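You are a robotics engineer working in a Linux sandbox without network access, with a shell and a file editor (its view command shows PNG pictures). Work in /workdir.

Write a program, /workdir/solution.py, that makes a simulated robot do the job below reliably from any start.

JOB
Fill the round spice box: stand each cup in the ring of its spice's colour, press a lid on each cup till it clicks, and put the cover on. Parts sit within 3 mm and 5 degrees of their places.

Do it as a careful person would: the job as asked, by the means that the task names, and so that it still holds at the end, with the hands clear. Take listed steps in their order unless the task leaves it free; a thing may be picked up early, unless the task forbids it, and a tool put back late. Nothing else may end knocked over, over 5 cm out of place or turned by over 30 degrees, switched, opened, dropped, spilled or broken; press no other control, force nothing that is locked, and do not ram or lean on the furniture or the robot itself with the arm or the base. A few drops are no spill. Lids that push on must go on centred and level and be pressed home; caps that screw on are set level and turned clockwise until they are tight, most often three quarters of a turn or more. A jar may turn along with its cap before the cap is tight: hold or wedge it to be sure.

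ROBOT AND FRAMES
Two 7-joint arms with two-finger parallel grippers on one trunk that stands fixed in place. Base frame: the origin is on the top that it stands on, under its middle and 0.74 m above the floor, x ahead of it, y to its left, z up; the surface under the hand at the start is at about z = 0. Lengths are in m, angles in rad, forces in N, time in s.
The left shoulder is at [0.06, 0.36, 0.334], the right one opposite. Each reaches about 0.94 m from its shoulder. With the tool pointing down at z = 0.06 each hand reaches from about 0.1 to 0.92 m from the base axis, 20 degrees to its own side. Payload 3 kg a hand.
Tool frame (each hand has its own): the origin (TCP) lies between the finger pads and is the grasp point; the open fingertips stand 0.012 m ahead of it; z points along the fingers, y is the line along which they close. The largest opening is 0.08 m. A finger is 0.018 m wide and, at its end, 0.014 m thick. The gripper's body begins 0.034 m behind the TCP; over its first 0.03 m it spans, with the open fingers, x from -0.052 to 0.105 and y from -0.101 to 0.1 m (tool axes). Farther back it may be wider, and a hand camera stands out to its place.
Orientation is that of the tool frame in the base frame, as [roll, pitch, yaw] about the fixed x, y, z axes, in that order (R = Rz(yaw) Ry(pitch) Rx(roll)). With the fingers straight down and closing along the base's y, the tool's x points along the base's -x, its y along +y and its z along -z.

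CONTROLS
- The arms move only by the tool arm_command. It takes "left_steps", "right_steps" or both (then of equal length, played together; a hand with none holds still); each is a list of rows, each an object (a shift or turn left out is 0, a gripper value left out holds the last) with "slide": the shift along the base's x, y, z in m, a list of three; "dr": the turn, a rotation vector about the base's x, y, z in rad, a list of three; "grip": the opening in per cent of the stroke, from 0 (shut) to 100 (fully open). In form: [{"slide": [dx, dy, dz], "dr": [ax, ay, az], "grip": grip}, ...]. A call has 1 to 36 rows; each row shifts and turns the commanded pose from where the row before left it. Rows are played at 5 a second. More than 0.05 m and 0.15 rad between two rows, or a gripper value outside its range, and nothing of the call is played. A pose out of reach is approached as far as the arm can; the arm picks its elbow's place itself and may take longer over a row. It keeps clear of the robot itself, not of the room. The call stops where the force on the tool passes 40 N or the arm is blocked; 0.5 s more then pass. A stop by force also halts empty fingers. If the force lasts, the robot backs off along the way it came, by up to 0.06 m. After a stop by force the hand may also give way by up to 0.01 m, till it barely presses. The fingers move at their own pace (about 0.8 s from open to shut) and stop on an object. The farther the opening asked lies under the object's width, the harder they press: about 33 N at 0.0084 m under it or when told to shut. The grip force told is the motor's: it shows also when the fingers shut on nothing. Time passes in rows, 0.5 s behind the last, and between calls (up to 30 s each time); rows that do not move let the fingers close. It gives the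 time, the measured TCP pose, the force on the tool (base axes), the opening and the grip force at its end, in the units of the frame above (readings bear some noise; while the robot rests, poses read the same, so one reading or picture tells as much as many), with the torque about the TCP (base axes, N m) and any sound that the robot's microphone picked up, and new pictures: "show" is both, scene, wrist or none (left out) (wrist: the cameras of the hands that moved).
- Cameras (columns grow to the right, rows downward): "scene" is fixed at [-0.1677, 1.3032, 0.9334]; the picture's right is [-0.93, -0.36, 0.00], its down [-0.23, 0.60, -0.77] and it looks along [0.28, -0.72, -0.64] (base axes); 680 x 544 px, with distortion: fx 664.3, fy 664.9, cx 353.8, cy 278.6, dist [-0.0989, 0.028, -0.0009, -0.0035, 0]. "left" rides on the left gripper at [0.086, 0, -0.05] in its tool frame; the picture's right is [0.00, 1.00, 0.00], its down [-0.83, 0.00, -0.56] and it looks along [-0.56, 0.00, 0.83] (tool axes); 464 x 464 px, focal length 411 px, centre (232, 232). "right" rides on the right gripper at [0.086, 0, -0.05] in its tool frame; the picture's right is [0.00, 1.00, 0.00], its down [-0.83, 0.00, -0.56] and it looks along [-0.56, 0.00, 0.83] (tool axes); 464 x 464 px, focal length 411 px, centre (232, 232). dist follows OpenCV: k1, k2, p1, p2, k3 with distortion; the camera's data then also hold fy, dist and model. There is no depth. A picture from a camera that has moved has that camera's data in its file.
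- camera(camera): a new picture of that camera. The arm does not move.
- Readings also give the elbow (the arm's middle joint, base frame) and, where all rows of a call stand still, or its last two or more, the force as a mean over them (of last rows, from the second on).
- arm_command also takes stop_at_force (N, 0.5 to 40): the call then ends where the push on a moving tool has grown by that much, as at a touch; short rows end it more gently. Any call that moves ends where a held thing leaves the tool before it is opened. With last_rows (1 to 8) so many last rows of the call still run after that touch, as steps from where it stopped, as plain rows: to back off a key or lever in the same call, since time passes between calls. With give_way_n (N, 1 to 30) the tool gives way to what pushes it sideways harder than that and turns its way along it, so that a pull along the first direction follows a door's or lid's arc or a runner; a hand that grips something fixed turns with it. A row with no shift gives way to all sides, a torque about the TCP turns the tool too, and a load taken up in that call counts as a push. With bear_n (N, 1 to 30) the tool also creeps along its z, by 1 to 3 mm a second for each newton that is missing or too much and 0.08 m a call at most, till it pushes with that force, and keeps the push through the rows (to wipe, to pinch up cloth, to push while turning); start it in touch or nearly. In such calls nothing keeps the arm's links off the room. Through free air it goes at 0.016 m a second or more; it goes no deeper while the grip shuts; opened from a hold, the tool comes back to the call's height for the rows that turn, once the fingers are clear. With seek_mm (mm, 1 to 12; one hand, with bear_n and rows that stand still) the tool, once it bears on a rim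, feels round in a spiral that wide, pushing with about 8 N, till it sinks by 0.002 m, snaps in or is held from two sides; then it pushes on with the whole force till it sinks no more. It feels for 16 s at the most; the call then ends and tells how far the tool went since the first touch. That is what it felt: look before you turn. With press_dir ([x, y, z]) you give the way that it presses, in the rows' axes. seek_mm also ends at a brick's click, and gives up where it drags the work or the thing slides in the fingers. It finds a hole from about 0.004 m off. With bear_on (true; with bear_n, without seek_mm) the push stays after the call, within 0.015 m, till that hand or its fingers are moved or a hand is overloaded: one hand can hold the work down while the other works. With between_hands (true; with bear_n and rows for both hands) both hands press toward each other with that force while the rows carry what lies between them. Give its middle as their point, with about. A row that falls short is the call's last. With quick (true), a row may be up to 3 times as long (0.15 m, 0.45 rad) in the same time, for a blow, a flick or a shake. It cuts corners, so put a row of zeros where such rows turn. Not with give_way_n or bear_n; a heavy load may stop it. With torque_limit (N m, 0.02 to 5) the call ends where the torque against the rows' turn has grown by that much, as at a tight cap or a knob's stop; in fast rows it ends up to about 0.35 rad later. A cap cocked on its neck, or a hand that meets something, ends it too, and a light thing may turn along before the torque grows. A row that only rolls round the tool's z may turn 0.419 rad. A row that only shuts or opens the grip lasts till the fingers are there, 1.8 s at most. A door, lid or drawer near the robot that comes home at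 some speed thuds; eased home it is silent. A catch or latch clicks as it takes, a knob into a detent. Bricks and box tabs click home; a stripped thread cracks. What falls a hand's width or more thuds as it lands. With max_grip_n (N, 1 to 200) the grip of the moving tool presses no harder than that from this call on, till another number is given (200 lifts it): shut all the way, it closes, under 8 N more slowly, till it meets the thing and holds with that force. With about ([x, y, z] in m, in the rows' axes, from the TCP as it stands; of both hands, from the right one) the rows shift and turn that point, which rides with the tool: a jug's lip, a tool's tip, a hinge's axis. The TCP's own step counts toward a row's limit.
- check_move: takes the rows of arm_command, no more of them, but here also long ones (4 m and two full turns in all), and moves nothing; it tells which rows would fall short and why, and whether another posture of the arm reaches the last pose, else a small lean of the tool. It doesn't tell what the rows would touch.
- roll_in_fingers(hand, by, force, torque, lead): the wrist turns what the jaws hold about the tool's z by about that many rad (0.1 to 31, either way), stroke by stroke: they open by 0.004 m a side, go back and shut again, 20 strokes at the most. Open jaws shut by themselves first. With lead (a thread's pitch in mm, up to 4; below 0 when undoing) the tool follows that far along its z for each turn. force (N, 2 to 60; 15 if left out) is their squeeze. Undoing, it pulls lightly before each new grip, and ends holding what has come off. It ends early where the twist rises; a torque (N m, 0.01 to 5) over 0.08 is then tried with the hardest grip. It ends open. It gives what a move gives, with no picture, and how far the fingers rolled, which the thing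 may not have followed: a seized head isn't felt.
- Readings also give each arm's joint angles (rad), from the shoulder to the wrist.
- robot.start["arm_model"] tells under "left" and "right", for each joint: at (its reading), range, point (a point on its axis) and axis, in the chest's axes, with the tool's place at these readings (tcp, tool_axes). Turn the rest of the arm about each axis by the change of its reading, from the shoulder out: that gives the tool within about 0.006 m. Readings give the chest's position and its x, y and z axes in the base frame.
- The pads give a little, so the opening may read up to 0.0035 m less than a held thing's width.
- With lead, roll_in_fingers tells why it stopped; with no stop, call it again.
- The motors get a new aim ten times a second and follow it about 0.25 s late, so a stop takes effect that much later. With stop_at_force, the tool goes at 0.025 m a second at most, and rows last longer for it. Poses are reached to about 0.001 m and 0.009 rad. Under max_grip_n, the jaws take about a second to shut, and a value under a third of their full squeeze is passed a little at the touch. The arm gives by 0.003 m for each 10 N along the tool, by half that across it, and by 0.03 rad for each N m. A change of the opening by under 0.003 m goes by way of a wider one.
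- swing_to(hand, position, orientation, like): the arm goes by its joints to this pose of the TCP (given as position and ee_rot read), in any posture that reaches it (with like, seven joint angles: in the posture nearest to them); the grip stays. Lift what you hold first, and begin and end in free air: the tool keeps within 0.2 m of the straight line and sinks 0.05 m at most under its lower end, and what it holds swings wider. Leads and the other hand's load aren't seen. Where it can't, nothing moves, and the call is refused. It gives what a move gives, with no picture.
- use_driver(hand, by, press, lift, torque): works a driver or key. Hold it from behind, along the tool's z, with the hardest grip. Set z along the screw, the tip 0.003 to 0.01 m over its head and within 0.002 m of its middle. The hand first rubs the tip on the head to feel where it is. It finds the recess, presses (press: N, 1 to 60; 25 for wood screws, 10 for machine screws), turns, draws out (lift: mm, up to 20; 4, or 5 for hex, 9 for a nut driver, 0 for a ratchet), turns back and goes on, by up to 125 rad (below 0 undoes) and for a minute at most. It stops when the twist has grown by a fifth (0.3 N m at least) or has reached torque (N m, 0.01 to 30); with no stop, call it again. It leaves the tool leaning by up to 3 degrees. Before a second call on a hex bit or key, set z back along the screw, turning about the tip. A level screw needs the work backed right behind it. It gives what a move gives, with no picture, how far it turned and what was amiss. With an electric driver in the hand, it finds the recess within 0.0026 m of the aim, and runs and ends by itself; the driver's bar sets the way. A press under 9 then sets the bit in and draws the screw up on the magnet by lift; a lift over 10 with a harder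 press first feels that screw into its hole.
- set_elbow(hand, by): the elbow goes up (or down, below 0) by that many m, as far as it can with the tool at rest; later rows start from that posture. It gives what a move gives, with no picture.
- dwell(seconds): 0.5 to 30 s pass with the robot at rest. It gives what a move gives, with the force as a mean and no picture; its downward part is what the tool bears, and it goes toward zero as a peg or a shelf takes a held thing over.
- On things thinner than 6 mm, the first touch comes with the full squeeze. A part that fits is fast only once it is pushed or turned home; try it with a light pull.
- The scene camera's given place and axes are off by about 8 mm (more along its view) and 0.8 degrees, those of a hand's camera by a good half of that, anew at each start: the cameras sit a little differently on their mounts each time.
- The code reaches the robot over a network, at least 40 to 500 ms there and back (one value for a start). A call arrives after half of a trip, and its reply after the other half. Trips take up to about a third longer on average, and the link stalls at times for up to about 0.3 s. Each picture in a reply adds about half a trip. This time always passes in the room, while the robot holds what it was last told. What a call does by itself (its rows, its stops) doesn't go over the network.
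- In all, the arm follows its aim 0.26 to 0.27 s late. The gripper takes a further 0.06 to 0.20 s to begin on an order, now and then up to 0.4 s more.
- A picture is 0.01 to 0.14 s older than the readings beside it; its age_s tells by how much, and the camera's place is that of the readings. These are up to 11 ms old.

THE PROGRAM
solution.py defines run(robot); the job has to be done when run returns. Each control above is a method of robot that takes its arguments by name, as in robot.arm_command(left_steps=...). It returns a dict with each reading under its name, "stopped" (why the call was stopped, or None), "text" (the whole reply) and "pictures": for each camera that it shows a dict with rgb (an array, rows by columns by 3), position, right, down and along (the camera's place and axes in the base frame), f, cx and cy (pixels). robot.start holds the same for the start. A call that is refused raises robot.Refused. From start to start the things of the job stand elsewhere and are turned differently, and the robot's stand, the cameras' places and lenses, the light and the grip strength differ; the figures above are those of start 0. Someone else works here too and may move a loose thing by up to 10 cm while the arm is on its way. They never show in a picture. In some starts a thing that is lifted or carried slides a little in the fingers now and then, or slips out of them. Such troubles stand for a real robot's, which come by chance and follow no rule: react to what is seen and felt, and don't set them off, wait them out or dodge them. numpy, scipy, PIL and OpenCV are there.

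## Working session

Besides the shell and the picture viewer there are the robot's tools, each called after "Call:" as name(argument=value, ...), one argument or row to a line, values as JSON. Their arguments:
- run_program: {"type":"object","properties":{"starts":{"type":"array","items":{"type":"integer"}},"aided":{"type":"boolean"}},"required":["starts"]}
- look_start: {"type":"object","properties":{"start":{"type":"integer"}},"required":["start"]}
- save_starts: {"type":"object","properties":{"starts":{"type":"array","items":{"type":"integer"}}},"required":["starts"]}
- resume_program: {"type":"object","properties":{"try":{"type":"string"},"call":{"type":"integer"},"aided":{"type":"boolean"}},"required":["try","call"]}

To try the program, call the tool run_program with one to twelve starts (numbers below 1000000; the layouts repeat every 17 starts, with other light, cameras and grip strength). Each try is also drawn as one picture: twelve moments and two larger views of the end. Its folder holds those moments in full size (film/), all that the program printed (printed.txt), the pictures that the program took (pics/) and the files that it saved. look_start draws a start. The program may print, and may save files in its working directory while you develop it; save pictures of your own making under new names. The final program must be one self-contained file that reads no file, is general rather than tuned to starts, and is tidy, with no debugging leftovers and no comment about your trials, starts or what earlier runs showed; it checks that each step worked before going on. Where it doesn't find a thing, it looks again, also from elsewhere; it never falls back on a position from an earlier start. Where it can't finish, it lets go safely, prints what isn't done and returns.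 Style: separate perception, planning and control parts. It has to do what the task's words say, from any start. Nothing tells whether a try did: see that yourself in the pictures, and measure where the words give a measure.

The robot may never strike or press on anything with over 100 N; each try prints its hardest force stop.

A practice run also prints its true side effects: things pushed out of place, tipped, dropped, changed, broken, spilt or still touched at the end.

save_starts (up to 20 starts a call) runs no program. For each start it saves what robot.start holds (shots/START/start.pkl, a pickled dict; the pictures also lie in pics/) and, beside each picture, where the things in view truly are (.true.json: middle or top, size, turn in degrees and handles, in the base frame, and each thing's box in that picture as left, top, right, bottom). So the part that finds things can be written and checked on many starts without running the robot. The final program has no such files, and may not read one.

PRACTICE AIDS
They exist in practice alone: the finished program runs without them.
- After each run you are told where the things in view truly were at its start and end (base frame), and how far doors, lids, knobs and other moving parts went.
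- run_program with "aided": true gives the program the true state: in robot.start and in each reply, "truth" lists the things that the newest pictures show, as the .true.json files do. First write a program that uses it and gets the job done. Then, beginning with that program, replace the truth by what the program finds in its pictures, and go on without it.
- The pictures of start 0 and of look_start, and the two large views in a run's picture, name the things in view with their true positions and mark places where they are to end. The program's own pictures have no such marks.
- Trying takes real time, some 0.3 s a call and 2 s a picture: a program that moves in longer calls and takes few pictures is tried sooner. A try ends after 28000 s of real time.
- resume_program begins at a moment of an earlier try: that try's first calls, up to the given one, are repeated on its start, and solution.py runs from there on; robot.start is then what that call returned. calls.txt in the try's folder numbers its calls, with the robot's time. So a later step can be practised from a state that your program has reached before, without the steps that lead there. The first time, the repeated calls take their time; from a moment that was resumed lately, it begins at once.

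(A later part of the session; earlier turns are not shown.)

View /workdir/dev/a.png

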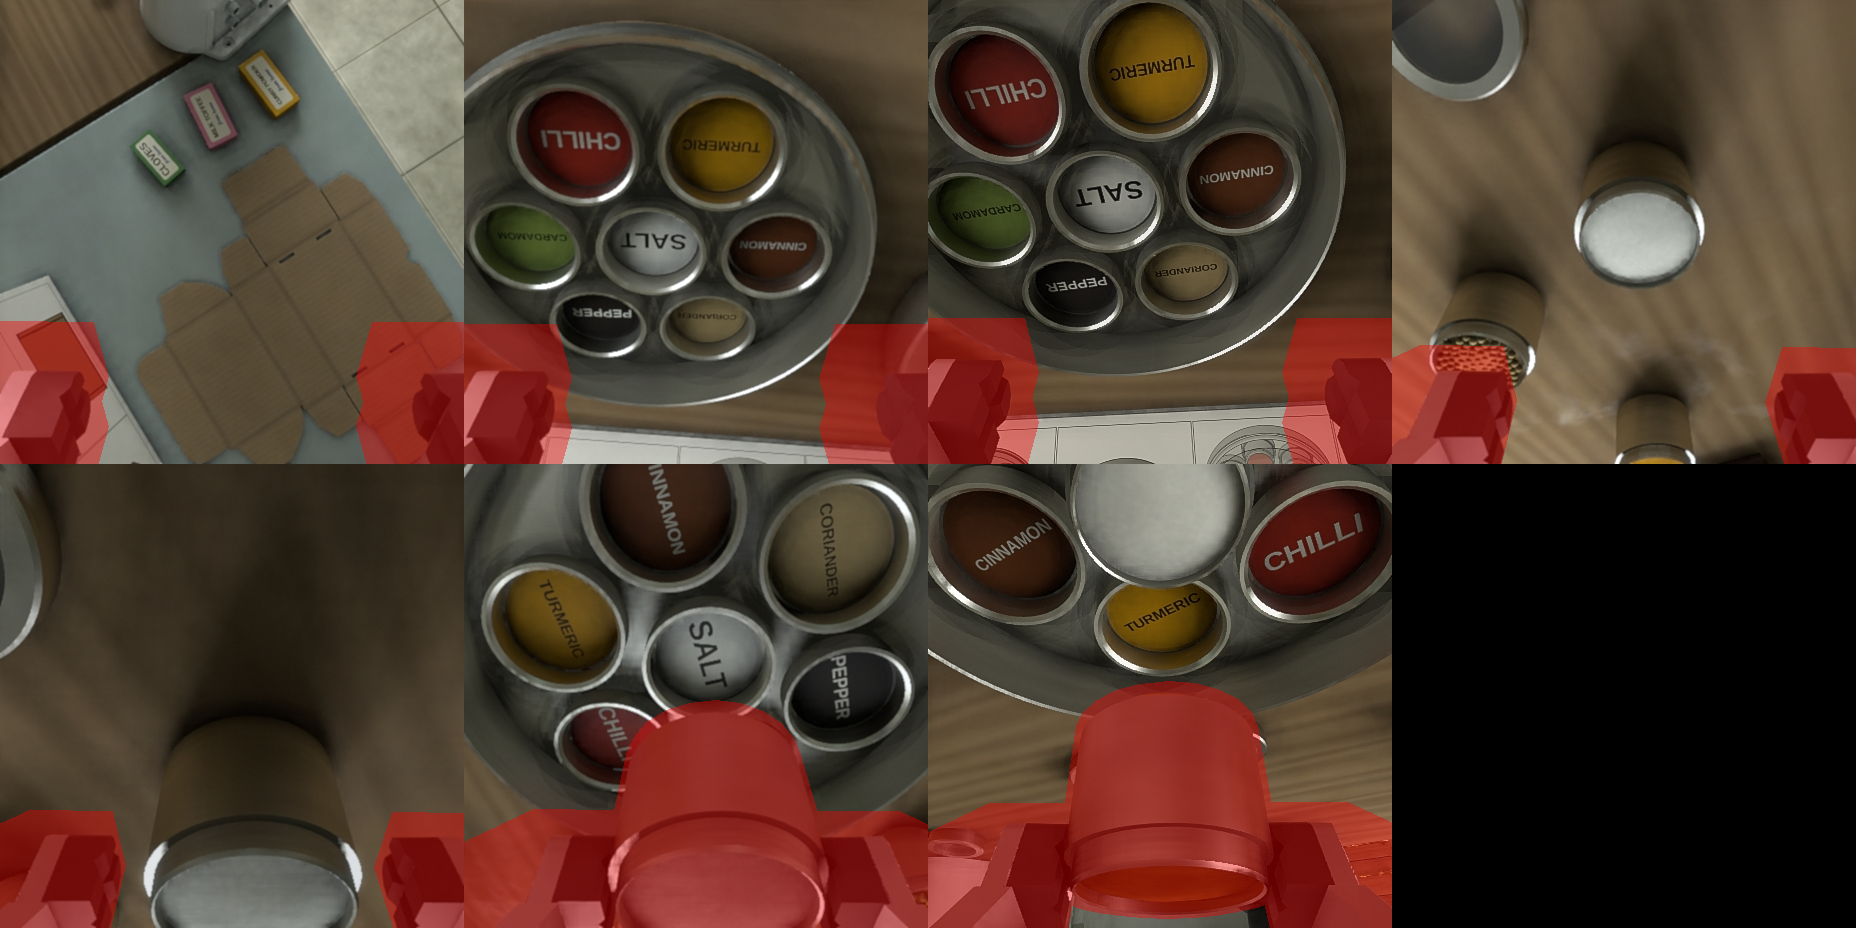

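```bash
cd /workdir; wc -l dev/src/*.py dev/x.py; cat dev/build.sh; cat dev/x.py; cat dev/src/a_model.py
```

```text
  294 dev/src/a_model.py
  118 dev/src/b_see.py
  166 dev/src/c_find.py
  207 dev/src/d_measure.py
  326 dev/src/e_plan.py
   77 dev/src/f_ctl.py
  314 dev/src/g_job.py
   47 dev/x.py
 1549 total
#!/bin/bash
# usage: build.sh [extra files]; concatenates the sources into solution.py
cd /workdir; cat dev/src/*.py "$@" > solution.py; python3 -m py_compile solution.py && wc -l solution.py


# ---- development only
import pickle, time, traceback
np.set_printoptions(precision=2, suppress=True, linewidth=200)
_SPY = {}
def _fmt(a):
    if isinstance(a, Fix): return f"fix({a.foot[0]:.4f},{a.foot[1]:.4f} s{a.score:.2f} v{a.shown:.2f})"
    if isinstance(a, Part): return f"{a.spice} {a.kind}({a.foot[0]:.3f},{a.foot[1]:.3f} t{a.trust:.1f})"
    if isinstance(a, Stance): return f"[{a.grip.hand} lean {a.grip.lean:.2f} yaw {a.yaw:.2f} at {a.foot.round(3).tolist()} c{a.cost:.1f} m{joint_margin(a.low).min():.2f}]"
    return str(a)
def note(*a):
    s = _SPY.get('s'); print(f"  {s.t:6.1f} #{s.n} p{len(s.pics)-1}" if s else '', *map(_fmt, a))
class Spy:
    def __init__(s, robot):
        s.r, s.start, s.Refused, s.t, s.n, s.pics, s.log, s.truth = robot, robot.start, robot.Refused, 0, 0, [], [], None
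    def __getattr__(s, name):
        def call(**k):
            try: r = getattr(s.r, name)(**k)
            except s.Refused as e: note('REFUSED', name, str(e)[:200]); raise
            s.n += 1; s.t = r.get('time_s', s.t)
            if r.get('stopped') and 'as much as was asked' not in r['stopped']: note('STOPPED', name, r['stopped'][:200])
            if r.get('heard') and r['heard'] != 'snap': note('HEARD', r['heard'])
            s.log.append((name, k, {a: b for a, b in r.items() if a not in ('pictures', 'text')}))
            if name == 'camera':
                job = _SPY['job']; h = k['camera']; pic = dict(r['pictures'][h]); pic['rgb'] = cv2.imencode('.png', pic['rgb'])[1]
                import copy
                s.pics.append(dict(hand=h, pic=pic, tool=job.arms.pose(h), opening=job.arms.opening(h), corr=job.arms.corrections[h], truth=r.get('truth'), n=s.n,
                                   box=job.scene.box and copy.deepcopy(vars(job.scene.box)), parts=[dict(vars(p)) for p in job.scene.parts], load=job.load and dict(vars(job.load))))
            return r
        return call
_run = run
_Job = Job
class Job(_Job):
    def __init__(self, robot):
        super().__init__(robot); _SPY['job'] = self
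    def calibrate_cameras(self):
        ok = super().calibrate_cameras(); note('calibrated', ok, {h: c * 1e3 for h, c in self.arms.corrections.items()}, self.scene.box.centre * 1e3, np.degrees(self.scene.box.yaw), self.scene.box.spices); return ok
    def read_survey(self, views):
        super().read_survey(views); note('survey', len(views), *self.scene.parts)
def run(robot):
    s = _SPY['s'] = Spy(robot); t0 = time.time()
    try: _run(s)
    except Exception: traceback.print_exc(file=__import__('sys').stdout)
    finally:
        pickle.dump(dict(pics=s.pics, log=s.log), open('spy.pkl', 'wb'))
        print('\n' * 3, 'real', round(time.time() - t0), 'cpu', round(time.process_time()))
"""Fill the round spice box: each cup into its ring, a lid on each cup, then the cover.

The file has five parts: the model of the robot and the things, perception (pictures to
places), planning (places to joint paths), control (paths and touches to robot calls) and
the job itself. Lengths are in m, angles in rad, forces in N.
"""
from dataclasses import dataclass, field, replace
from functools import cached_property
from itertools import chain

import cv2
import numpy as np
from scipy import ndimage
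from scipy.optimize import differential_evolution, least_squares, linear_sum_assignment
from scipy.spatial.distance import cdist
from scipy.spatial.transform import Rotation

# ======================================================================================
# Model: the robot
# ======================================================================================

HANDS = ("left", "right")
OTHER = {"left": "right", "right": "left"}
UP = np.array([0.0, 0.0, 1.0])

# The left arm is the mirror image of the right one, so one chain serves for both.
MIRROR = {"left": np.array([1.0, -1.0, 1.0]), "right": np.ones(3)}
SHOULDER = np.array([0.06, -0.36, 0.334])
CHAIN = ((0, 0, 0), (0, 0, -1), (0, 0.316, 1), (0.0825, 0, 1),  # offset, length, quarter twists
         (-0.0825, 0.384, -1), (0, 0, 1), (0.088, 0, 1))
TOOL_LENGTH = 0.207
JOINT_SIGN = np.array([1, 1, 1, -1, 1, -1, 1.0])
JOINT_ZERO = np.array([0, 0, 0, 0, 0, np.pi, np.pi])
JOINT_LOW = np.array([-2.862, -1.727, -2.862, 0.105, -2.862, -0.575, -3.647])
JOINT_HIGH = np.array([2.862, 1.727, 2.862, 3.036, 2.862, 3.124, 2.076])
FULL_OPENING = 0.08
CAMERA_PLACE = np.array([0.086, 0.0, -0.05])
CAMERA_LEAN = 0.596  # between the camera's line of sight and the fingers

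# Spheres that cover the arm: link (7 is the tool), centre in its frame, radius.
ARM_SPHERES = np.array([
    (0, 0, -.08, 0, .06), (0, 0, -.03, 0, .06), (0, 0, 0, -.07, .06), (0, 0, 0, -.12, .06),
    (0, 0, 0, -.17, .06), (1, 0, 0, .03, .06), (1, 0, 0, .08, .06), (1, 0, -.07, .03, .055),
    (1, 0, -.12, 0, .06), (1, 0, -.17, 0, .06), (2, 0, 0, -.1, .06), (2, 0, 0, -.06, .05),
    (2, .08, .06, 0, .055), (2, .08, .02, 0, .055), (3, 0, 0, .02, .055), (3, 0, 0, .06, .055),
    (3, -.08, .06, 0, .055), (3, -.08, .095, 0, .06), (4, 0, 0, -.22, .06), (4, 0, .05, -.18, .05),
    (4, 0, .08, -.14, .035), (4, 0, .085, -.1, .035), (4, 0, .09, -.05, .035), (4, 0, .055, 0, .05),
    (4, 0, .08, 0, .05), (5, 0, 0, 0, .05), (5, .085, -.01, 0, .048), (5, .085, .035, 0, .048),
    (6, 0, 0, .07, .048), (6, 0, .06, .082, .03), (6, 0, -.06, .082, .03), (7, .095, 0, -.062, .022),
    (7, .055, 0, -.08, .015), (7, -.035, 0, -.062, .025), (7, 0, .035, -.01, .022), (7, 0, -.035, -.01, .022),
    *[(7, 0, y, z, .028) for y in (-.078, -.026, .026, .078) for z in (-.058, -.09)]])
SPHERE_LINK = ARM_SPHERES[:, 0].astype(int)
SPHERE_RADIUS = ARM_SPHERES[:, 4]
SELF_PAIRS = np.nonzero(SPHERE_LINK[:, None] - SPHERE_LINK[None, :] >= 3)

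# Upright cylinders (x, y, radius, top) that cover the two arm bases and the mast between them.
STAND = np.array([(0.06, 0.36, 0.105, 0.16), (0.06, -0.36, 0.105, 0.16), (0, 0, 0.058, 0.07),
                  (0, 0, 0.05, 0.11), (-0.005, 0, 0.027, 0.2), (-0.03, 0, 0.027, 0.35),
                  (-0.06, 0, 0.04, 1.5)])


def unit(v):
    return v / np.linalg.norm(v, axis=-1, keepdims=True)


def wrap(angle):
    return (angle + np.pi) % (2 * np.pi) - np.pi


def heading(angle):
    """Level unit vectors at these angles from the x axis."""
    angle = np.asarray(angle, float)
    return np.stack([np.cos(angle), np.sin(angle), np.zeros_like(angle)], -1)


def turn(axis, angle):
    """Rotation matrices about the x (0), y (1) or z (2) axis."""
    angle = np.asarray(angle, float)
    i, j = (axis + 1) % 3, (axis + 2) % 3
    m = np.zeros(angle.shape + (3, 3))
    m[..., axis, axis] = 1
    m[..., i, i] = m[..., j, j] = np.cos(angle)
    m[..., j, i] = np.sin(angle)
    m[..., i, j] = -np.sin(angle)
    return m


def tool_rotation(yaw, lean):
    """Fingers down and closing level; a positive lean lifts the camera's side of the hand."""
    return turn(2, yaw) @ turn(1, np.pi + np.asarray(lean))


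def link_frames(hand, joints):
    """Axes (n, 8, 3, 3) and origins (n, 8, 3) of the seven links and the tool."""
    angles = np.atleast_2d(joints) * JOINT_SIGN + JOINT_ZERO
    axes, origins = np.empty((len(angles), 8, 3, 3)), np.empty((len(angles), 8, 3))
    rot, at = np.eye(3)[None], SHOULDER
    for i, (offset, length, twist) in enumerate(CHAIN):
        at = at + offset * rot[:, :, 0]
        rot = rot @ turn(0, twist * np.pi / 2) @ turn(2, angles[:, i])
        at = at + length * rot[:, :, 2]
        axes[:, i], origins[:, i] = rot, at
    axes[:, 7], origins[:, 7] = rot * MIRROR[hand], at + TOOL_LENGTH * rot[:, :, 2]
    return axes * MIRROR[hand][:, None], origins * MIRROR[hand]


def tool_pose(hand, joints):
    axes, origins = link_frames(hand, joints)
    return origins[:, 7], axes[:, 7]


def arm_spheres(axes, origins):
    return origins[:, SPHERE_LINK] + np.einsum("nmij,mj->nmi", axes[:, SPHERE_LINK], ARM_SPHERES[:, 1:4])


def tool_jacobian(hand, joints):
    """Tool position, tool axes and the Jacobian (n, 6, 7) of shift and turn."""
    axes, origins = link_frames(hand, joints)
    spin = axes[:, :7, :, 2] * JOINT_SIGN[:, None] * MIRROR[hand][1]
    shift = np.cross(spin, origins[:, 7:] - origins[:, :7])
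    return origins[:, 7], axes[:, 7], np.concatenate([shift, spin], 2).transpose(0, 2, 1)


def joint_margin(joints):
    return np.minimum(joints - JOINT_LOW, JOINT_HIGH - joints)


def all_postures(hand, position, rotation, last_joint):
    """The four joint solutions (4, n, 7) for tool poses and angles of the last joint; NaN if none."""
    position, rotation = position * MIRROR[hand], rotation * MIRROR[hand] * MIRROR[hand][:, None]
    q7 = last_joint + np.pi
    wrist_axes = rotation @ turn(2, -q7) @ turn(0, -np.pi / 2)
    back = SHOULDER - (position - TOOL_LENGTH * rotation[:, :, 2] - CHAIN[6][0] * wrist_axes[:, :, 0])
    upper, fore = complex(-CHAIN[3][0], -CHAIN[2][1]), complex(CHAIN[4][0], CHAIN[4][1])
    solutions = []
    with np.errstate(invalid="ignore"):
        bend = np.arccos((abs(upper) ** 2 + abs(fore) ** 2 - (back ** 2).sum(1)) / (2 * abs(upper * fore)))
        q4 = wrap(np.angle(upper / fore) + bend)
        in_elbow = upper * np.exp(-1j * q4) - fore
        in_wrist = np.einsum("nji,nj->ni", wrist_axes, back)
        roll = np.arcsin(in_wrist[:, 2] / in_elbow.real)
        for q5 in (roll, np.pi - roll):
            q6 = np.arctan2(in_elbow.imag, in_elbow.real * np.cos(q5)) - np.arctan2(in_wrist[:, 1], in_wrist[:, 0])
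            rest = turn(0, np.pi / 2) @ turn(2, q4) @ turn(1, q5) @ turn(2, q6)
            m = wrist_axes @ rest.transpose(0, 2, 1)
            for s in (1, -1):
                q1, q3 = np.arctan2(s * m[:, 1, 2], s * m[:, 0, 2]), np.arctan2(s * m[:, 2, 1], -s * m[:, 2, 0])
                solutions.append(np.stack([q1, s * np.arccos(m[:, 2, 2]), q3, q4, q5, q6, q7], 1))
    middle = (JOINT_LOW + JOINT_HIGH) / 2
    return middle + wrap((np.array(solutions) - JOINT_ZERO) * JOINT_SIGN - middle)


def least_step(jacobian, error):
    """The smallest damped joint step that takes out the error."""
    flipped = jacobian.transpose(0, 2, 1)
    gram = jacobian @ flipped + 1e-5 * np.eye(jacobian.shape[1])
    step = (flipped @ np.linalg.solve(gram, error[..., None]))[..., 0]
    return step * np.minimum(1, 0.3 / (np.abs(step).max(1, keepdims=True) + 1e-9))


def nearest_posture(hand, position, rotation, joints):
    """Joints (n, 7) near the given ones that reach the tool poses, and whether they do."""
    joints = np.atleast_2d(joints)
    for _ in range(12):
        at, axes, jacobian = tool_jacobian(hand, joints)
        error = np.c_[position - at, Rotation.from_matrix(rotation @ axes.transpose(0, 2, 1)).as_rotvec()]
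        if np.abs(error).max() < 2e-5:
            break
        joints = joints + least_step(jacobian, error)
    return joints, (np.abs(error).max(1) < 3e-4) & (joint_margin(joints).min(1) > 0.015)


def hand_outline(opening):
    """Points on the edges of the gripper, its camera and its fingers, in the tool frame."""
    body = [(x, y, -0.034) for x in (-0.021, 0.021) for y in np.linspace(-0.1, 0.1, 13)]
    body += [(x, y, z) for x in (-0.025, 0.025) for y in np.linspace(-0.1, 0.1, 7) for z in (-0.065, -0.1)]
    body += [(-0.052, y, z) for y in (-0.018, 0, 0.018) for z in (-0.042, -0.08)]
    body += [(x, y, z) for y in (-0.015, 0.015) for x, z in ((0.111, -0.071), (0.105, -0.055), (0.087, -0.043))]
    sections = ((0.012, 0.014), (0.003, 0.014), (-0.006, 0.014), (-0.014, 0.02), (-0.022, 0.026))
    fingers = [(x, side * (opening / 2 + share * thick), z) for z, thick in sections for side in (-1, 1)
               for x, share in ((-0.009, 0), (0.009, 0), (-0.009, 1), (0, 1), (0.009, 1))]
    return np.array(body + fingers)


# ======================================================================================
# Model: the things
# ======================================================================================

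@dataclass(frozen=True)
class Shape:
    radius: float
    height: float
    grip_width: float   # the opening that is read while it is held
    grip_height: float  # of the fingertips' lowest corner over its foot
    seat: float         # height of its foot when it is in its place


SHAPES = {"cup": Shape(0.024, 0.040, 0.047, 0.024, 0.004),
          "lid": Shape(0.025, 0.012, 0.0495, 0.0018, 0.037),
          "cover": Shape(0.1085, 0.055, 0.029, 0.037, 0.026)}
BOX_RADIUS, BOX_BORE, BOX_HEIGHT = 0.1075, 0.1017, 0.035
RING_RADIUS, RING_HEIGHT, RING_SPACING = 0.028, 0.0165, 0.0635
SPICES = ("salt", "turmeric", "chilli", "cardamom", "pepper", "coriander", "cinnamon")
RING_SPOTS = np.vstack([np.zeros(3), RING_SPACING * heading(np.arange(6) * np.pi / 3)])


@dataclass(eq=False)
class Part:
    """A cup, a lid or the cover, standing on the table."""
    kind: str
    foot: np.ndarray
    spice: str = ""
    trust: float = 0.0  # the scores of its sightings, summed

    def cylinders(self):
        shape = SHAPES[self.kind]
        if self.kind == "cover":
            return [(*self.foot[:2], shape.radius, 0.03), (*self.foot[:2], 0.015, shape.height)]
        return [(*self.foot[:2], shape.radius, shape.height)]


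@dataclass
class Box:
    """The spice box. Ring 0 is the middle one, rings 1 to 6 go round it from the yaw on."""
    centre: np.ndarray
    yaw: float
    spices: tuple = ()
    filled: frozenset = frozenset()
    lidded: frozenset = frozenset()
    covered: bool = False

    def with_part(self, kind, index):
        return replace(self, filled=self.filled | {index}, lidded=self.lidded | ({index} if kind == "lid" else set()),
                       covered=kind == "cover")

    def ring(self, index):
        return self.centre + turn(2, self.yaw) @ RING_SPOTS[index]

    def state(self, index):
        return "lid" if index in self.lidded else "cup" if index in self.filled else "empty"

    def seat(self, kind, index):
        return self.ring(index) + SHAPES[kind].seat * UP

    def cylinders(self, but=None):
        """Its wall, the rings that are filled, and the cups in them with their lids."""
        cup, lid = SHAPES["cup"], SHAPES["lid"]
        return ([(*self.centre[:2], BOX_RADIUS, BOX_HEIGHT, BOX_BORE)]
                + [(*self.ring(i)[:2], RING_RADIUS, RING_HEIGHT) for i in self.filled]
                + [(*self.ring(i)[:2], cup.radius, cup.seat + cup.height) for i in self.filled - {but}]
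                + [(*self.ring(i)[:2], lid.radius, lid.seat + lid.height) for i in self.lidded - {but}])


@dataclass(frozen=True, eq=False)
class Grip:
    """How a part sits in a hand: it is upright at this lean, with its foot here in the tool frame."""
    hand: str
    kind: str
    lean: float
    foot: np.ndarray

    @property
    def axis(self):
        return tool_rotation(0, self.lean)[2]

    def tool_poses(self, foot, yaw):
        rotation = tool_rotation(yaw, self.lean)
        return foot - rotation @ self.foot, rotation

    def taken(self, foot, tool):
        """The grip that fingers in this pose get on a part that stands there; they centre it as they close."""
        position, rotation = tool
        return replace(self, lean=np.arctan2(rotation[2, 0], -rotation[2, 2]), foot=(foot - position) @ rotation * [1, 0, 1])

    def foot_at(self, tool):
        return tool[0] + tool[1] @ self.foot

    def outline(self):
        """Points round the part's foot, in the tool frame."""
        rim = SHAPES[self.kind].radius * heading(np.arange(12) * np.pi / 6)
        return self.foot + rim @ tool_rotation(0, self.lean)


@dataclass
class Scene:
    """All that is known of the loose things."""
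    box: Box = None
    parts: list = field(default_factory=list)

    def part_cylinders(self, but=None):
        return [cylinder for part in self.parts if part is not but for cylinder in part.cylinders()]

    def cylinders(self, but=None):
        return self.part_cylinders(but) + [(*self.box.centre[:2], BOX_RADIUS, BOX_HEIGHT)] + self.box.cylinders()[1:]
```

```bash
cd /workdir; cat dev/src/g_job.py dev/src/f_ctl.py
```

```text
# ======================================================================================
# The job
# ======================================================================================

SAFE_HEIGHT = 0.42
# Bearing and reach from the arm's base of each spot that the survey looks at, the camera's distance and its slant.
SURVEY_VIEWS = {hand: [(side * bearing, 0.325, 0.56, -0.06) for bearing in (1.1, 0.35, -0.35, -1.05)]
                + [(side * bearing, 0.54, 0.5, 0.1) for bearing in (-0.5, 0.3)] for hand, side in zip(HANDS, (1, -1))}
# Distance, slant, yaw and sideways aim of the pictures of the box by which a camera is calibrated.
CALIBRATION_VIEWS = ((0.3, 0.0, 0.7, 0.0), (0.2, 0.6, -0.6, 0.03), (0.22, 0.3, 0.6, -0.04),
                     (0.19, 0.6, 1.8, -0.03), (0.22, 0.3, 3.0, 0.04), (0.2, 0.5, 4.2, 0.0))
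ENTRY = {"cup": 0.017, "lid": 0.011, "cover": 0.013}  # over its seat, a part is lined up at this height
SEAT_FORCE = {"cup": 6, "lid": 12, "cover": 6}
ATTEMPTS = 10


class Setback(Exception):
    """A step didn't go as planned; the job looks again and tries anew."""


class Job:
    def __init__(self, robot):
        self.arms, self.planner, self.scene = Arms(robot), Planner(), Scene()
        self.load = None       # the grip on the part that a hand holds
        self.last_spot = None  # where the part in work was last known to be

    # ---- getting about

    def follow(self, hand, goal):
        """Take one arm to a posture. False if there is no way or the robot refuses it."""
        grip = self.load if self.load and self.load.hand == hand else None
        route = self.planner.route(hand, self.arms.joints(hand), goal, self.arms.joints(OTHER[hand]), grip)
        arrived = route is not None and all(self.arms.swing(hand, posture) for posture in route)
        self.check_load()
        return arrived

    def park(self, hand):
        return np.abs(self.arms.joints(hand) - WAITING).max() < 0.2 or self.follow(hand, WAITING)

    def travel(self, hand, goal):
        self.park(OTHER[hand])
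        return self.follow(hand, goal)

    def rise(self, hand):
        """Go up from wherever the hand is low, to a height at which it can travel."""
        position, rotation = self.arms.pose(hand)
        lowest = self.load.foot_at((position, rotation))[2] if self.load else position[2] - 0.015
        if lowest < LOOSE_HEIGHT + TRAVEL_MARGIN:
            self.arms.slide(hand, way_up(position, rotation)[1:], stop_at_force=15)

    # ---- looking

    def look(self, hand, target, distance, slant, yaws):
        """A picture of a spot; None if the hand can't get to such a view."""
        for posture in self.planner.viewpoints(hand, target, distance, slant, np.atleast_1d(yaws), self.arms.joints(hand)):
            if self.travel(hand, posture):
                return self.arms.picture(hand)
        return None

    def look_from_above(self, spot, distance):
        for hand in sorted(HANDS, key=lambda hand: np.linalg.norm(spot - SHOULDER * MIRROR[hand])):
            for slant in (0.1, 0.4):
                view = self.look(hand, spot, distance, slant, ANY_YAW[::3])
                if view:
                    return view
        return None

    def survey(self, swivel=0.0):
        """Pictures of the whole table from high up."""
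        views = []
        for hand, rounds in SURVEY_VIEWS.items():
            base = SHOULDER * MIRROR[hand] * [1, 1, 0]
            self.arms.set_opening(hand, FULL_OPENING)
            for bearing, reach, height, slant in rounds:
                views.append(self.look(hand, base + reach * heading(bearing + swivel), height, slant,
                                       bearing + swivel + np.array([0, -0.2, 0.2])))
        return [view for view in views if view]

    def read_survey(self, views):
        self.scene.parts = []
        for view in views:
            view.correct(self.arms.corrections[view.hand])
            update_parts(self.scene, view, 0.33)
        self.planner.set_clutter(clutter_heights(views, self.scene.cylinders() + list(STAND)))

    def sight_box(self, views):
        known = self.scene.box or Box(np.zeros(3), 0.0)
        found = [sighting for view in views if (sighting := find_box(view, known, view.aim(), 0.33))]
        if found:
            self.scene.box = max(found, key=lambda sighting: sighting[0])[1]
        return bool(found)

    def calibrate_cameras(self):
        views = []
        for hand in HANDS:
            for distance, slant, yaw, aside in CALIBRATION_VIEWS:
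                yaw = yaw * MIRROR[hand][1]
                aim = self.scene.box.centre + RING_HEIGHT * UP + aside * heading(yaw + np.pi / 2)
                views.append(self.look(hand, aim, distance, slant, yaw + np.linspace(-0.5, 0.5, 5)))
        result = calibrate([view for view in views if view], self.scene.box)
        if result:
            self.arms.corrections, self.scene.box = result
        return bool(result)

    def get_to_know_the_table(self):
        for hand in HANDS:
            position = self.arms.pose(hand)[0]
            self.arms.slide(hand, [np.r_[position[:2], max(position[2], SAFE_HEIGHT)]], step=0.04)
        for swivel in (0.0, 0.3, -0.3):
            views = self.survey(swivel)
            if self.sight_box(views):
                self.read_survey(views)
                if self.calibrate_cameras():
                    self.read_survey(views)
                    return True
        return False

    def wanted(self, kind, spice):
        """The parts that would do, the best first. If none is known, it looks for one."""
        def matching():
            return [part for part in self.scene.parts if (part.kind, part.spice) == (kind, spice)]

        if not matching() and self.last_spot is not None:
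            view = self.look_from_above(self.last_spot * [1, 1, 0], 0.4)
            if view:
                update_parts(self.scene, view, 0.25)
        for swivel in (0.0, 0.3):
            for view in [] if matching() else self.survey(swivel):
                update_parts(self.scene, view, 0.33)
        return sorted(matching(), key=lambda part: -part.trust)

    def find_box_again(self):
        view = self.look_from_above(self.scene.box.centre, 0.4)
        if not (view and self.sight_box([view])) and not self.sight_box(self.survey()):
            raise Setback("the box isn't to be seen")
        view = self.look_from_above(self.scene.box.centre, 0.26)
        self.scene.box = (view and locate_box(view, self.scene.box)) or self.scene.box

    # ---- taking a part

    def check_load(self):
        if self.load and self.arms.opening(self.load.hand) < SHAPES[self.load.kind].grip_width - 0.005:
            self.last_spot, self.load = self.load.foot_at(self.arms.pose(self.load.hand)), None
            raise Setback("it has left the fingers")

    def measure_load(self, view):
        grip, score = locate_held(view, self.load)
        note("held", (grip.foot - self.load.foot) * 1e3, round(grip.lean - self.load.lean, 3), round(score, 2))
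        if score > FAIR_SCORE:
            self.load = grip
        return score > FAIR_SCORE

    def pick_up(self, kind, spice, ring):
        """Take a part that would do. Gives the stance on which it is to be brought down."""
        for part in self.wanted(kind, spice)[:3]:
            for take, put in self.planner.transfers(part, self.scene, ring, {hand: self.arms.joints(hand) for hand in HANDS}):
                note("take", part, take, put)
                if self.travel(take.grip.hand, take.high):
                    self.grasp(part, take)
                    return put
        raise Setback("none is found within reach")

    def grasp(self, part, stance):
        grip, hand, self.last_spot = stance.grip, stance.grip.hand, part.foot
        self.arms.set_opening(hand, open_to_grasp(part.kind))
        view = self.arms.picture(hand)
        update_parts(self.scene, view, 0.15)
        fix = locate(view, part.kind, part.foot, 0.008)
        note("hover", fix, (fix.foot - stance.foot) * 1e3, spice_in(view, fix.foot))
        if part not in self.scene.parts or fix.score < FAIR_SCORE:
            self.scene.parts = [other for other in self.scene.parts if other is not part]
            raise Setback("it isn't where it was seen")
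        part.foot = fix.foot
        if (np.linalg.norm(part.foot - stance.foot) > 0.012
                or not self.planner.table_stances(grip, part.foot, self.scene, part, np.array([stance.yaw]))):
            raise Setback("things aren't placed as they were")
        low, rotation = grip.tool_poses(part.foot, stance.yaw)
        if not self.arms.slide(hand, way_up(low, rotation)[1::-1], rotation, stop_at_force=GUARD_FORCE):
            raise Setback("the fingers met something on the way down")
        fix = locate(self.arms.picture(hand), part.kind, part.foot, 0.004)
        note("low", fix, (fix.foot - part.foot) * 1e3, (grip.foot_at(self.arms.pose(hand)) - fix.foot) * 1e3)
        if fix.score < FAIR_SCORE:
            raise Setback("it isn't between the fingers")
        if np.linalg.norm(fix.foot - part.foot) > 0.002:
            part.foot = fix.foot
        self.arms.bring_foot(grip, part.foot)
        self.arms.set_opening(hand, 0)
        if abs(self.arms.opening(hand) - SHAPES[part.kind].grip_width) > 0.003:
            self.arms.set_opening(hand, open_to_grasp(part.kind))
            raise Setback("the fingers didn't close on it")
        self.load = grip.taken(part.foot, self.arms.pose(hand))
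        self.scene.parts.remove(part)
        self.arms.slide(hand, way_up(self.arms.pose(hand)[0], rotation)[1:])
        self.check_load()

    # ---- bringing it down

    def lower(self, foot, yaw, entry):
        """Bring the load down until it is lined up at this height over a spot."""
        low, rotation = self.load.tool_poses(foot, yaw)
        free = (self.arms.slide(self.load.hand, [way_up(low, rotation)[1], low + entry * UP], rotation, stop_at_force=GUARD_FORCE)
                and self.arms.bring_foot(self.load, foot + entry * UP))
        self.check_load()
        if not free:
            raise Setback("it met something on the way down")

    def let_go(self):
        hand, kind, self.load = self.load.hand, self.load.kind, None
        self.arms.set_opening(hand, open_to_release(kind))
        self.arms.slide(hand, way_up(*self.arms.pose(hand))[1:], stop_at_force=GUARD_FORCE)

    def set_down(self, stance, spice):
        """Stand the load on the table."""
        hand, kind = self.load.hand, self.load.kind
        view = self.arms.picture(hand)
        self.measure_load(view)
        update_parts(self.scene, view.past(self.load), 0.15)
        if not self.planner.table_stances(stance.grip, stance.foot, self.scene, yaws=np.array([stance.yaw])):
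            raise Setback("the spot for it isn't free")
        self.lower(stance.foot, stance.yaw, 0.005)
        self.arms.push_down(hand, 0.008, 3)
        self.scene.parts.append(Part(kind, self.load.foot_at(self.arms.pose(hand)) * [1, 1, 0], spice, trust=99))
        self.let_go()

    def find_seat(self, view, stance, ring):
        """Where the load's foot is to go, by a picture from above the seat."""
        kind, view = self.load.kind, view.past(self.load)
        box = locate_box(view, self.scene.box)
        if box is None:
            raise BoxLost
        self.scene.box, seat = box, box.seat(kind, ring)
        fix = locate_rings(view, box, 0.0025)[ring]
        note("seat", fix, (fix.foot - seat) * 1e3, (seat - stance.foot) * 1e3)
        if kind != "cover" and fix.score > FAIR_SCORE and fix.shown > 0.3:
            seat = np.r_[fix.foot[:2], seat[2]]
        if (np.linalg.norm(seat - stance.foot) > 0.012 or abs(self.load.lean - stance.grip.lean) > 0.1
                or not self.planner.seat_stances(self.load, self.scene, ring, np.array([stance.yaw]))):
            raise Setback("the box or the hold isn't as planned")
        return seat

    def seat(self, stance, ring):
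        """Put the load in its place, and let go once it is seen to sit there."""
        hand, kind = self.load.hand, self.load.kind
        view = self.arms.picture(hand)
        self.measure_load(view)
        seat = self.find_seat(view, stance, ring)
        self.lower(seat, stance.yaw, ENTRY[kind])
        note("entry", (self.load.foot_at(self.arms.pose(hand)) - seat) * 1e3)
        clicked = False
        for force in SEAT_FORCE[kind] * np.array([1, 1, 1.5]):
            gap = self.load.foot_at(self.arms.pose(hand))[2] - seat[2]
            self.arms.push_down(hand, max(gap, 0) + force / 3000 + 0.001, float(force))
            clicked |= self.arms.heard_click()
            self.check_load()
            note("pushed", (self.load.foot_at(self.arms.pose(hand)) - seat) * 1e3, clicked, self.arms.state[hand + "_wrist_force"], self.arms.state["stopped"] is not None)
            if clicked if kind == "lid" else self.load.foot_at(self.arms.pose(hand))[2] < seat[2] + 0.0015:
                break
        view = self.arms.picture(hand)
        box = self.scene.box.with_part(kind, ring)
        fix = locate(view, kind, seat, 0.002, [] if kind == "cover" else box.cylinders(but=ring))
        note("seated", fix, (fix.foot - seat) * 1e3)
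        if fix.score < FAIR_SCORE and not clicked:
            raise Setback("it didn't go home")
        self.scene.box = box
        self.let_go()

    def carry_on(self, ring):
        """Stances for a load that is in hand: over its seat if it can get there, else over the table."""
        grip, start = self.load, self.arms.joints(self.load.hand)
        yield from self.planner.to_seat(grip, self.scene, ring, start)
        yield from self.planner.to_table(grip, self.scene, start, grip.hand)

    def fit(self, kind, ring):
        """Bring the part that belongs in this ring, or on the box, to its seat."""
        spice = self.scene.box.spices[ring] if kind == "cup" else ""
        for _ in range(ATTEMPTS):
            try:
                planned = [] if self.load else [self.pick_up(kind, spice, ring)]
                stance = next((put for put in chain(planned, self.carry_on(ring)) if self.travel(self.load.hand, put.high)), None)
                if stance is None:
                    raise Setback("there is no way on with it")
                if stance.foot[2] > 0:
                    self.seat(stance, ring)
                    return True
                self.set_down(stance, spice)
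            except Setback as setback:
                print(f"{spice} {kind}: {setback}".strip())
                for hand in HANDS:
                    self.rise(hand)
        return False

    def work(self):
        if not self.get_to_know_the_table():
            return
        for spice in SPICES:
            ring = self.scene.box.spices.index(spice)
            if not self.fit("cup", ring):
                return
        for ring in range(7):
            if not self.fit("lid", ring):
                return
        self.fit("cover", 0)
        for hand in HANDS:
            self.park(hand)


class BoxLost(Setback):
    pass


def run(robot):
    Job(robot).work()


# ======================================================================================
# Control
# ======================================================================================

MOST_ROWS = 36
GUARD_FORCE = 5  # a move through what should be free air ends at this touch


class Arms:
    """Turns postures, short straight moves and grips into calls of the robot, and keeps its last readings."""

    def __init__(self, robot):
        self.robot, self.state = robot, robot.start
        self.corrections = {hand: np.zeros(6) for hand in HANDS}

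    def joints(self, hand):
        return np.array(self.state[hand + "_joint angles"])

    def pose(self, hand):
        return np.array(self.state[hand + "_position"]), Rotation.from_euler("xyz", self.state[hand + "_ee_rot"]).as_matrix()

    def opening(self, hand):
        return self.state[hand + "_opening"]

    def heard_click(self):
        return any(sound in str(self.state.get("heard")) for sound in ("snap", "click"))

    def picture(self, hand):
        """A picture from the wrist, once that has come to rest."""
        self.state = self.robot.dwell(seconds=0.5)
        picture = self.robot.camera(camera=hand)["pictures"][hand]
        return View(hand, picture, self.pose(hand), self.opening(hand), self.corrections[hand])

    def rows(self, hand, rows, **options):
        """False if the robot is stopped."""
        self.state = self.robot.arm_command(**{hand + "_steps": rows}, **options)
        return not self.state["stopped"]

    def set_opening(self, hand, opening):
        self.rows(hand, [{"grip": float(np.clip(100 * opening / FULL_OPENING, 0, 100))}])

    def swing(self, hand, joints):
        """Go by the joints to a posture. False if the robot refuses or is stopped."""
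        position, rotation = (part[0] for part in tool_pose(hand, joints))
        try:
            self.state = self.robot.swing_to(hand=hand, position=position.tolist(), like=np.asarray(joints).tolist(),
                                             orientation=Rotation.from_matrix(rotation).as_euler("xyz").tolist())
        except self.robot.Refused:
            return False
        return not self.state["stopped"]

    def slide(self, hand, way, rotation=None, step=0.012, **options):
        """Go straight from point to point nearby, turning on the first stretch. False if the robot is stopped."""
        here, axes = self.pose(hand)
        spin = np.zeros(3) if rotation is None else Rotation.from_matrix(rotation @ axes.T).as_rotvec()
        rows = []
        for point in way:
            count = int(max(np.linalg.norm(point - here) / step, np.linalg.norm(spin) / 0.06)) + 1
            rows += [{"slide": ((point - here) / count).tolist(), "dr": (spin / count).tolist()}] * count
            here, spin = point, np.zeros(3)
        return all(self.rows(hand, rows[i:i + MOST_ROWS], **options) for i in range(0, len(rows), MOST_ROWS))

    def bring_foot(self, grip, foot):
        """Take out what is left between the place of the grip's foot and its aim."""
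        for _ in range(3):
            miss = foot - grip.foot_at(self.pose(grip.hand))
            if np.abs(miss).max() < 0.0005:
                break
            if not self.slide(grip.hand, [self.pose(grip.hand)[0] + miss], stop_at_force=GUARD_FORCE):
                return False
        return True

    def push_down(self, hand, depth, force):
        """Go slowly down by so much, or until the tool pushes with this force. True if it did push."""
        return not self.slide(hand, [self.pose(hand)[0] - depth * UP], step=0.0015, stop_at_force=force)
```

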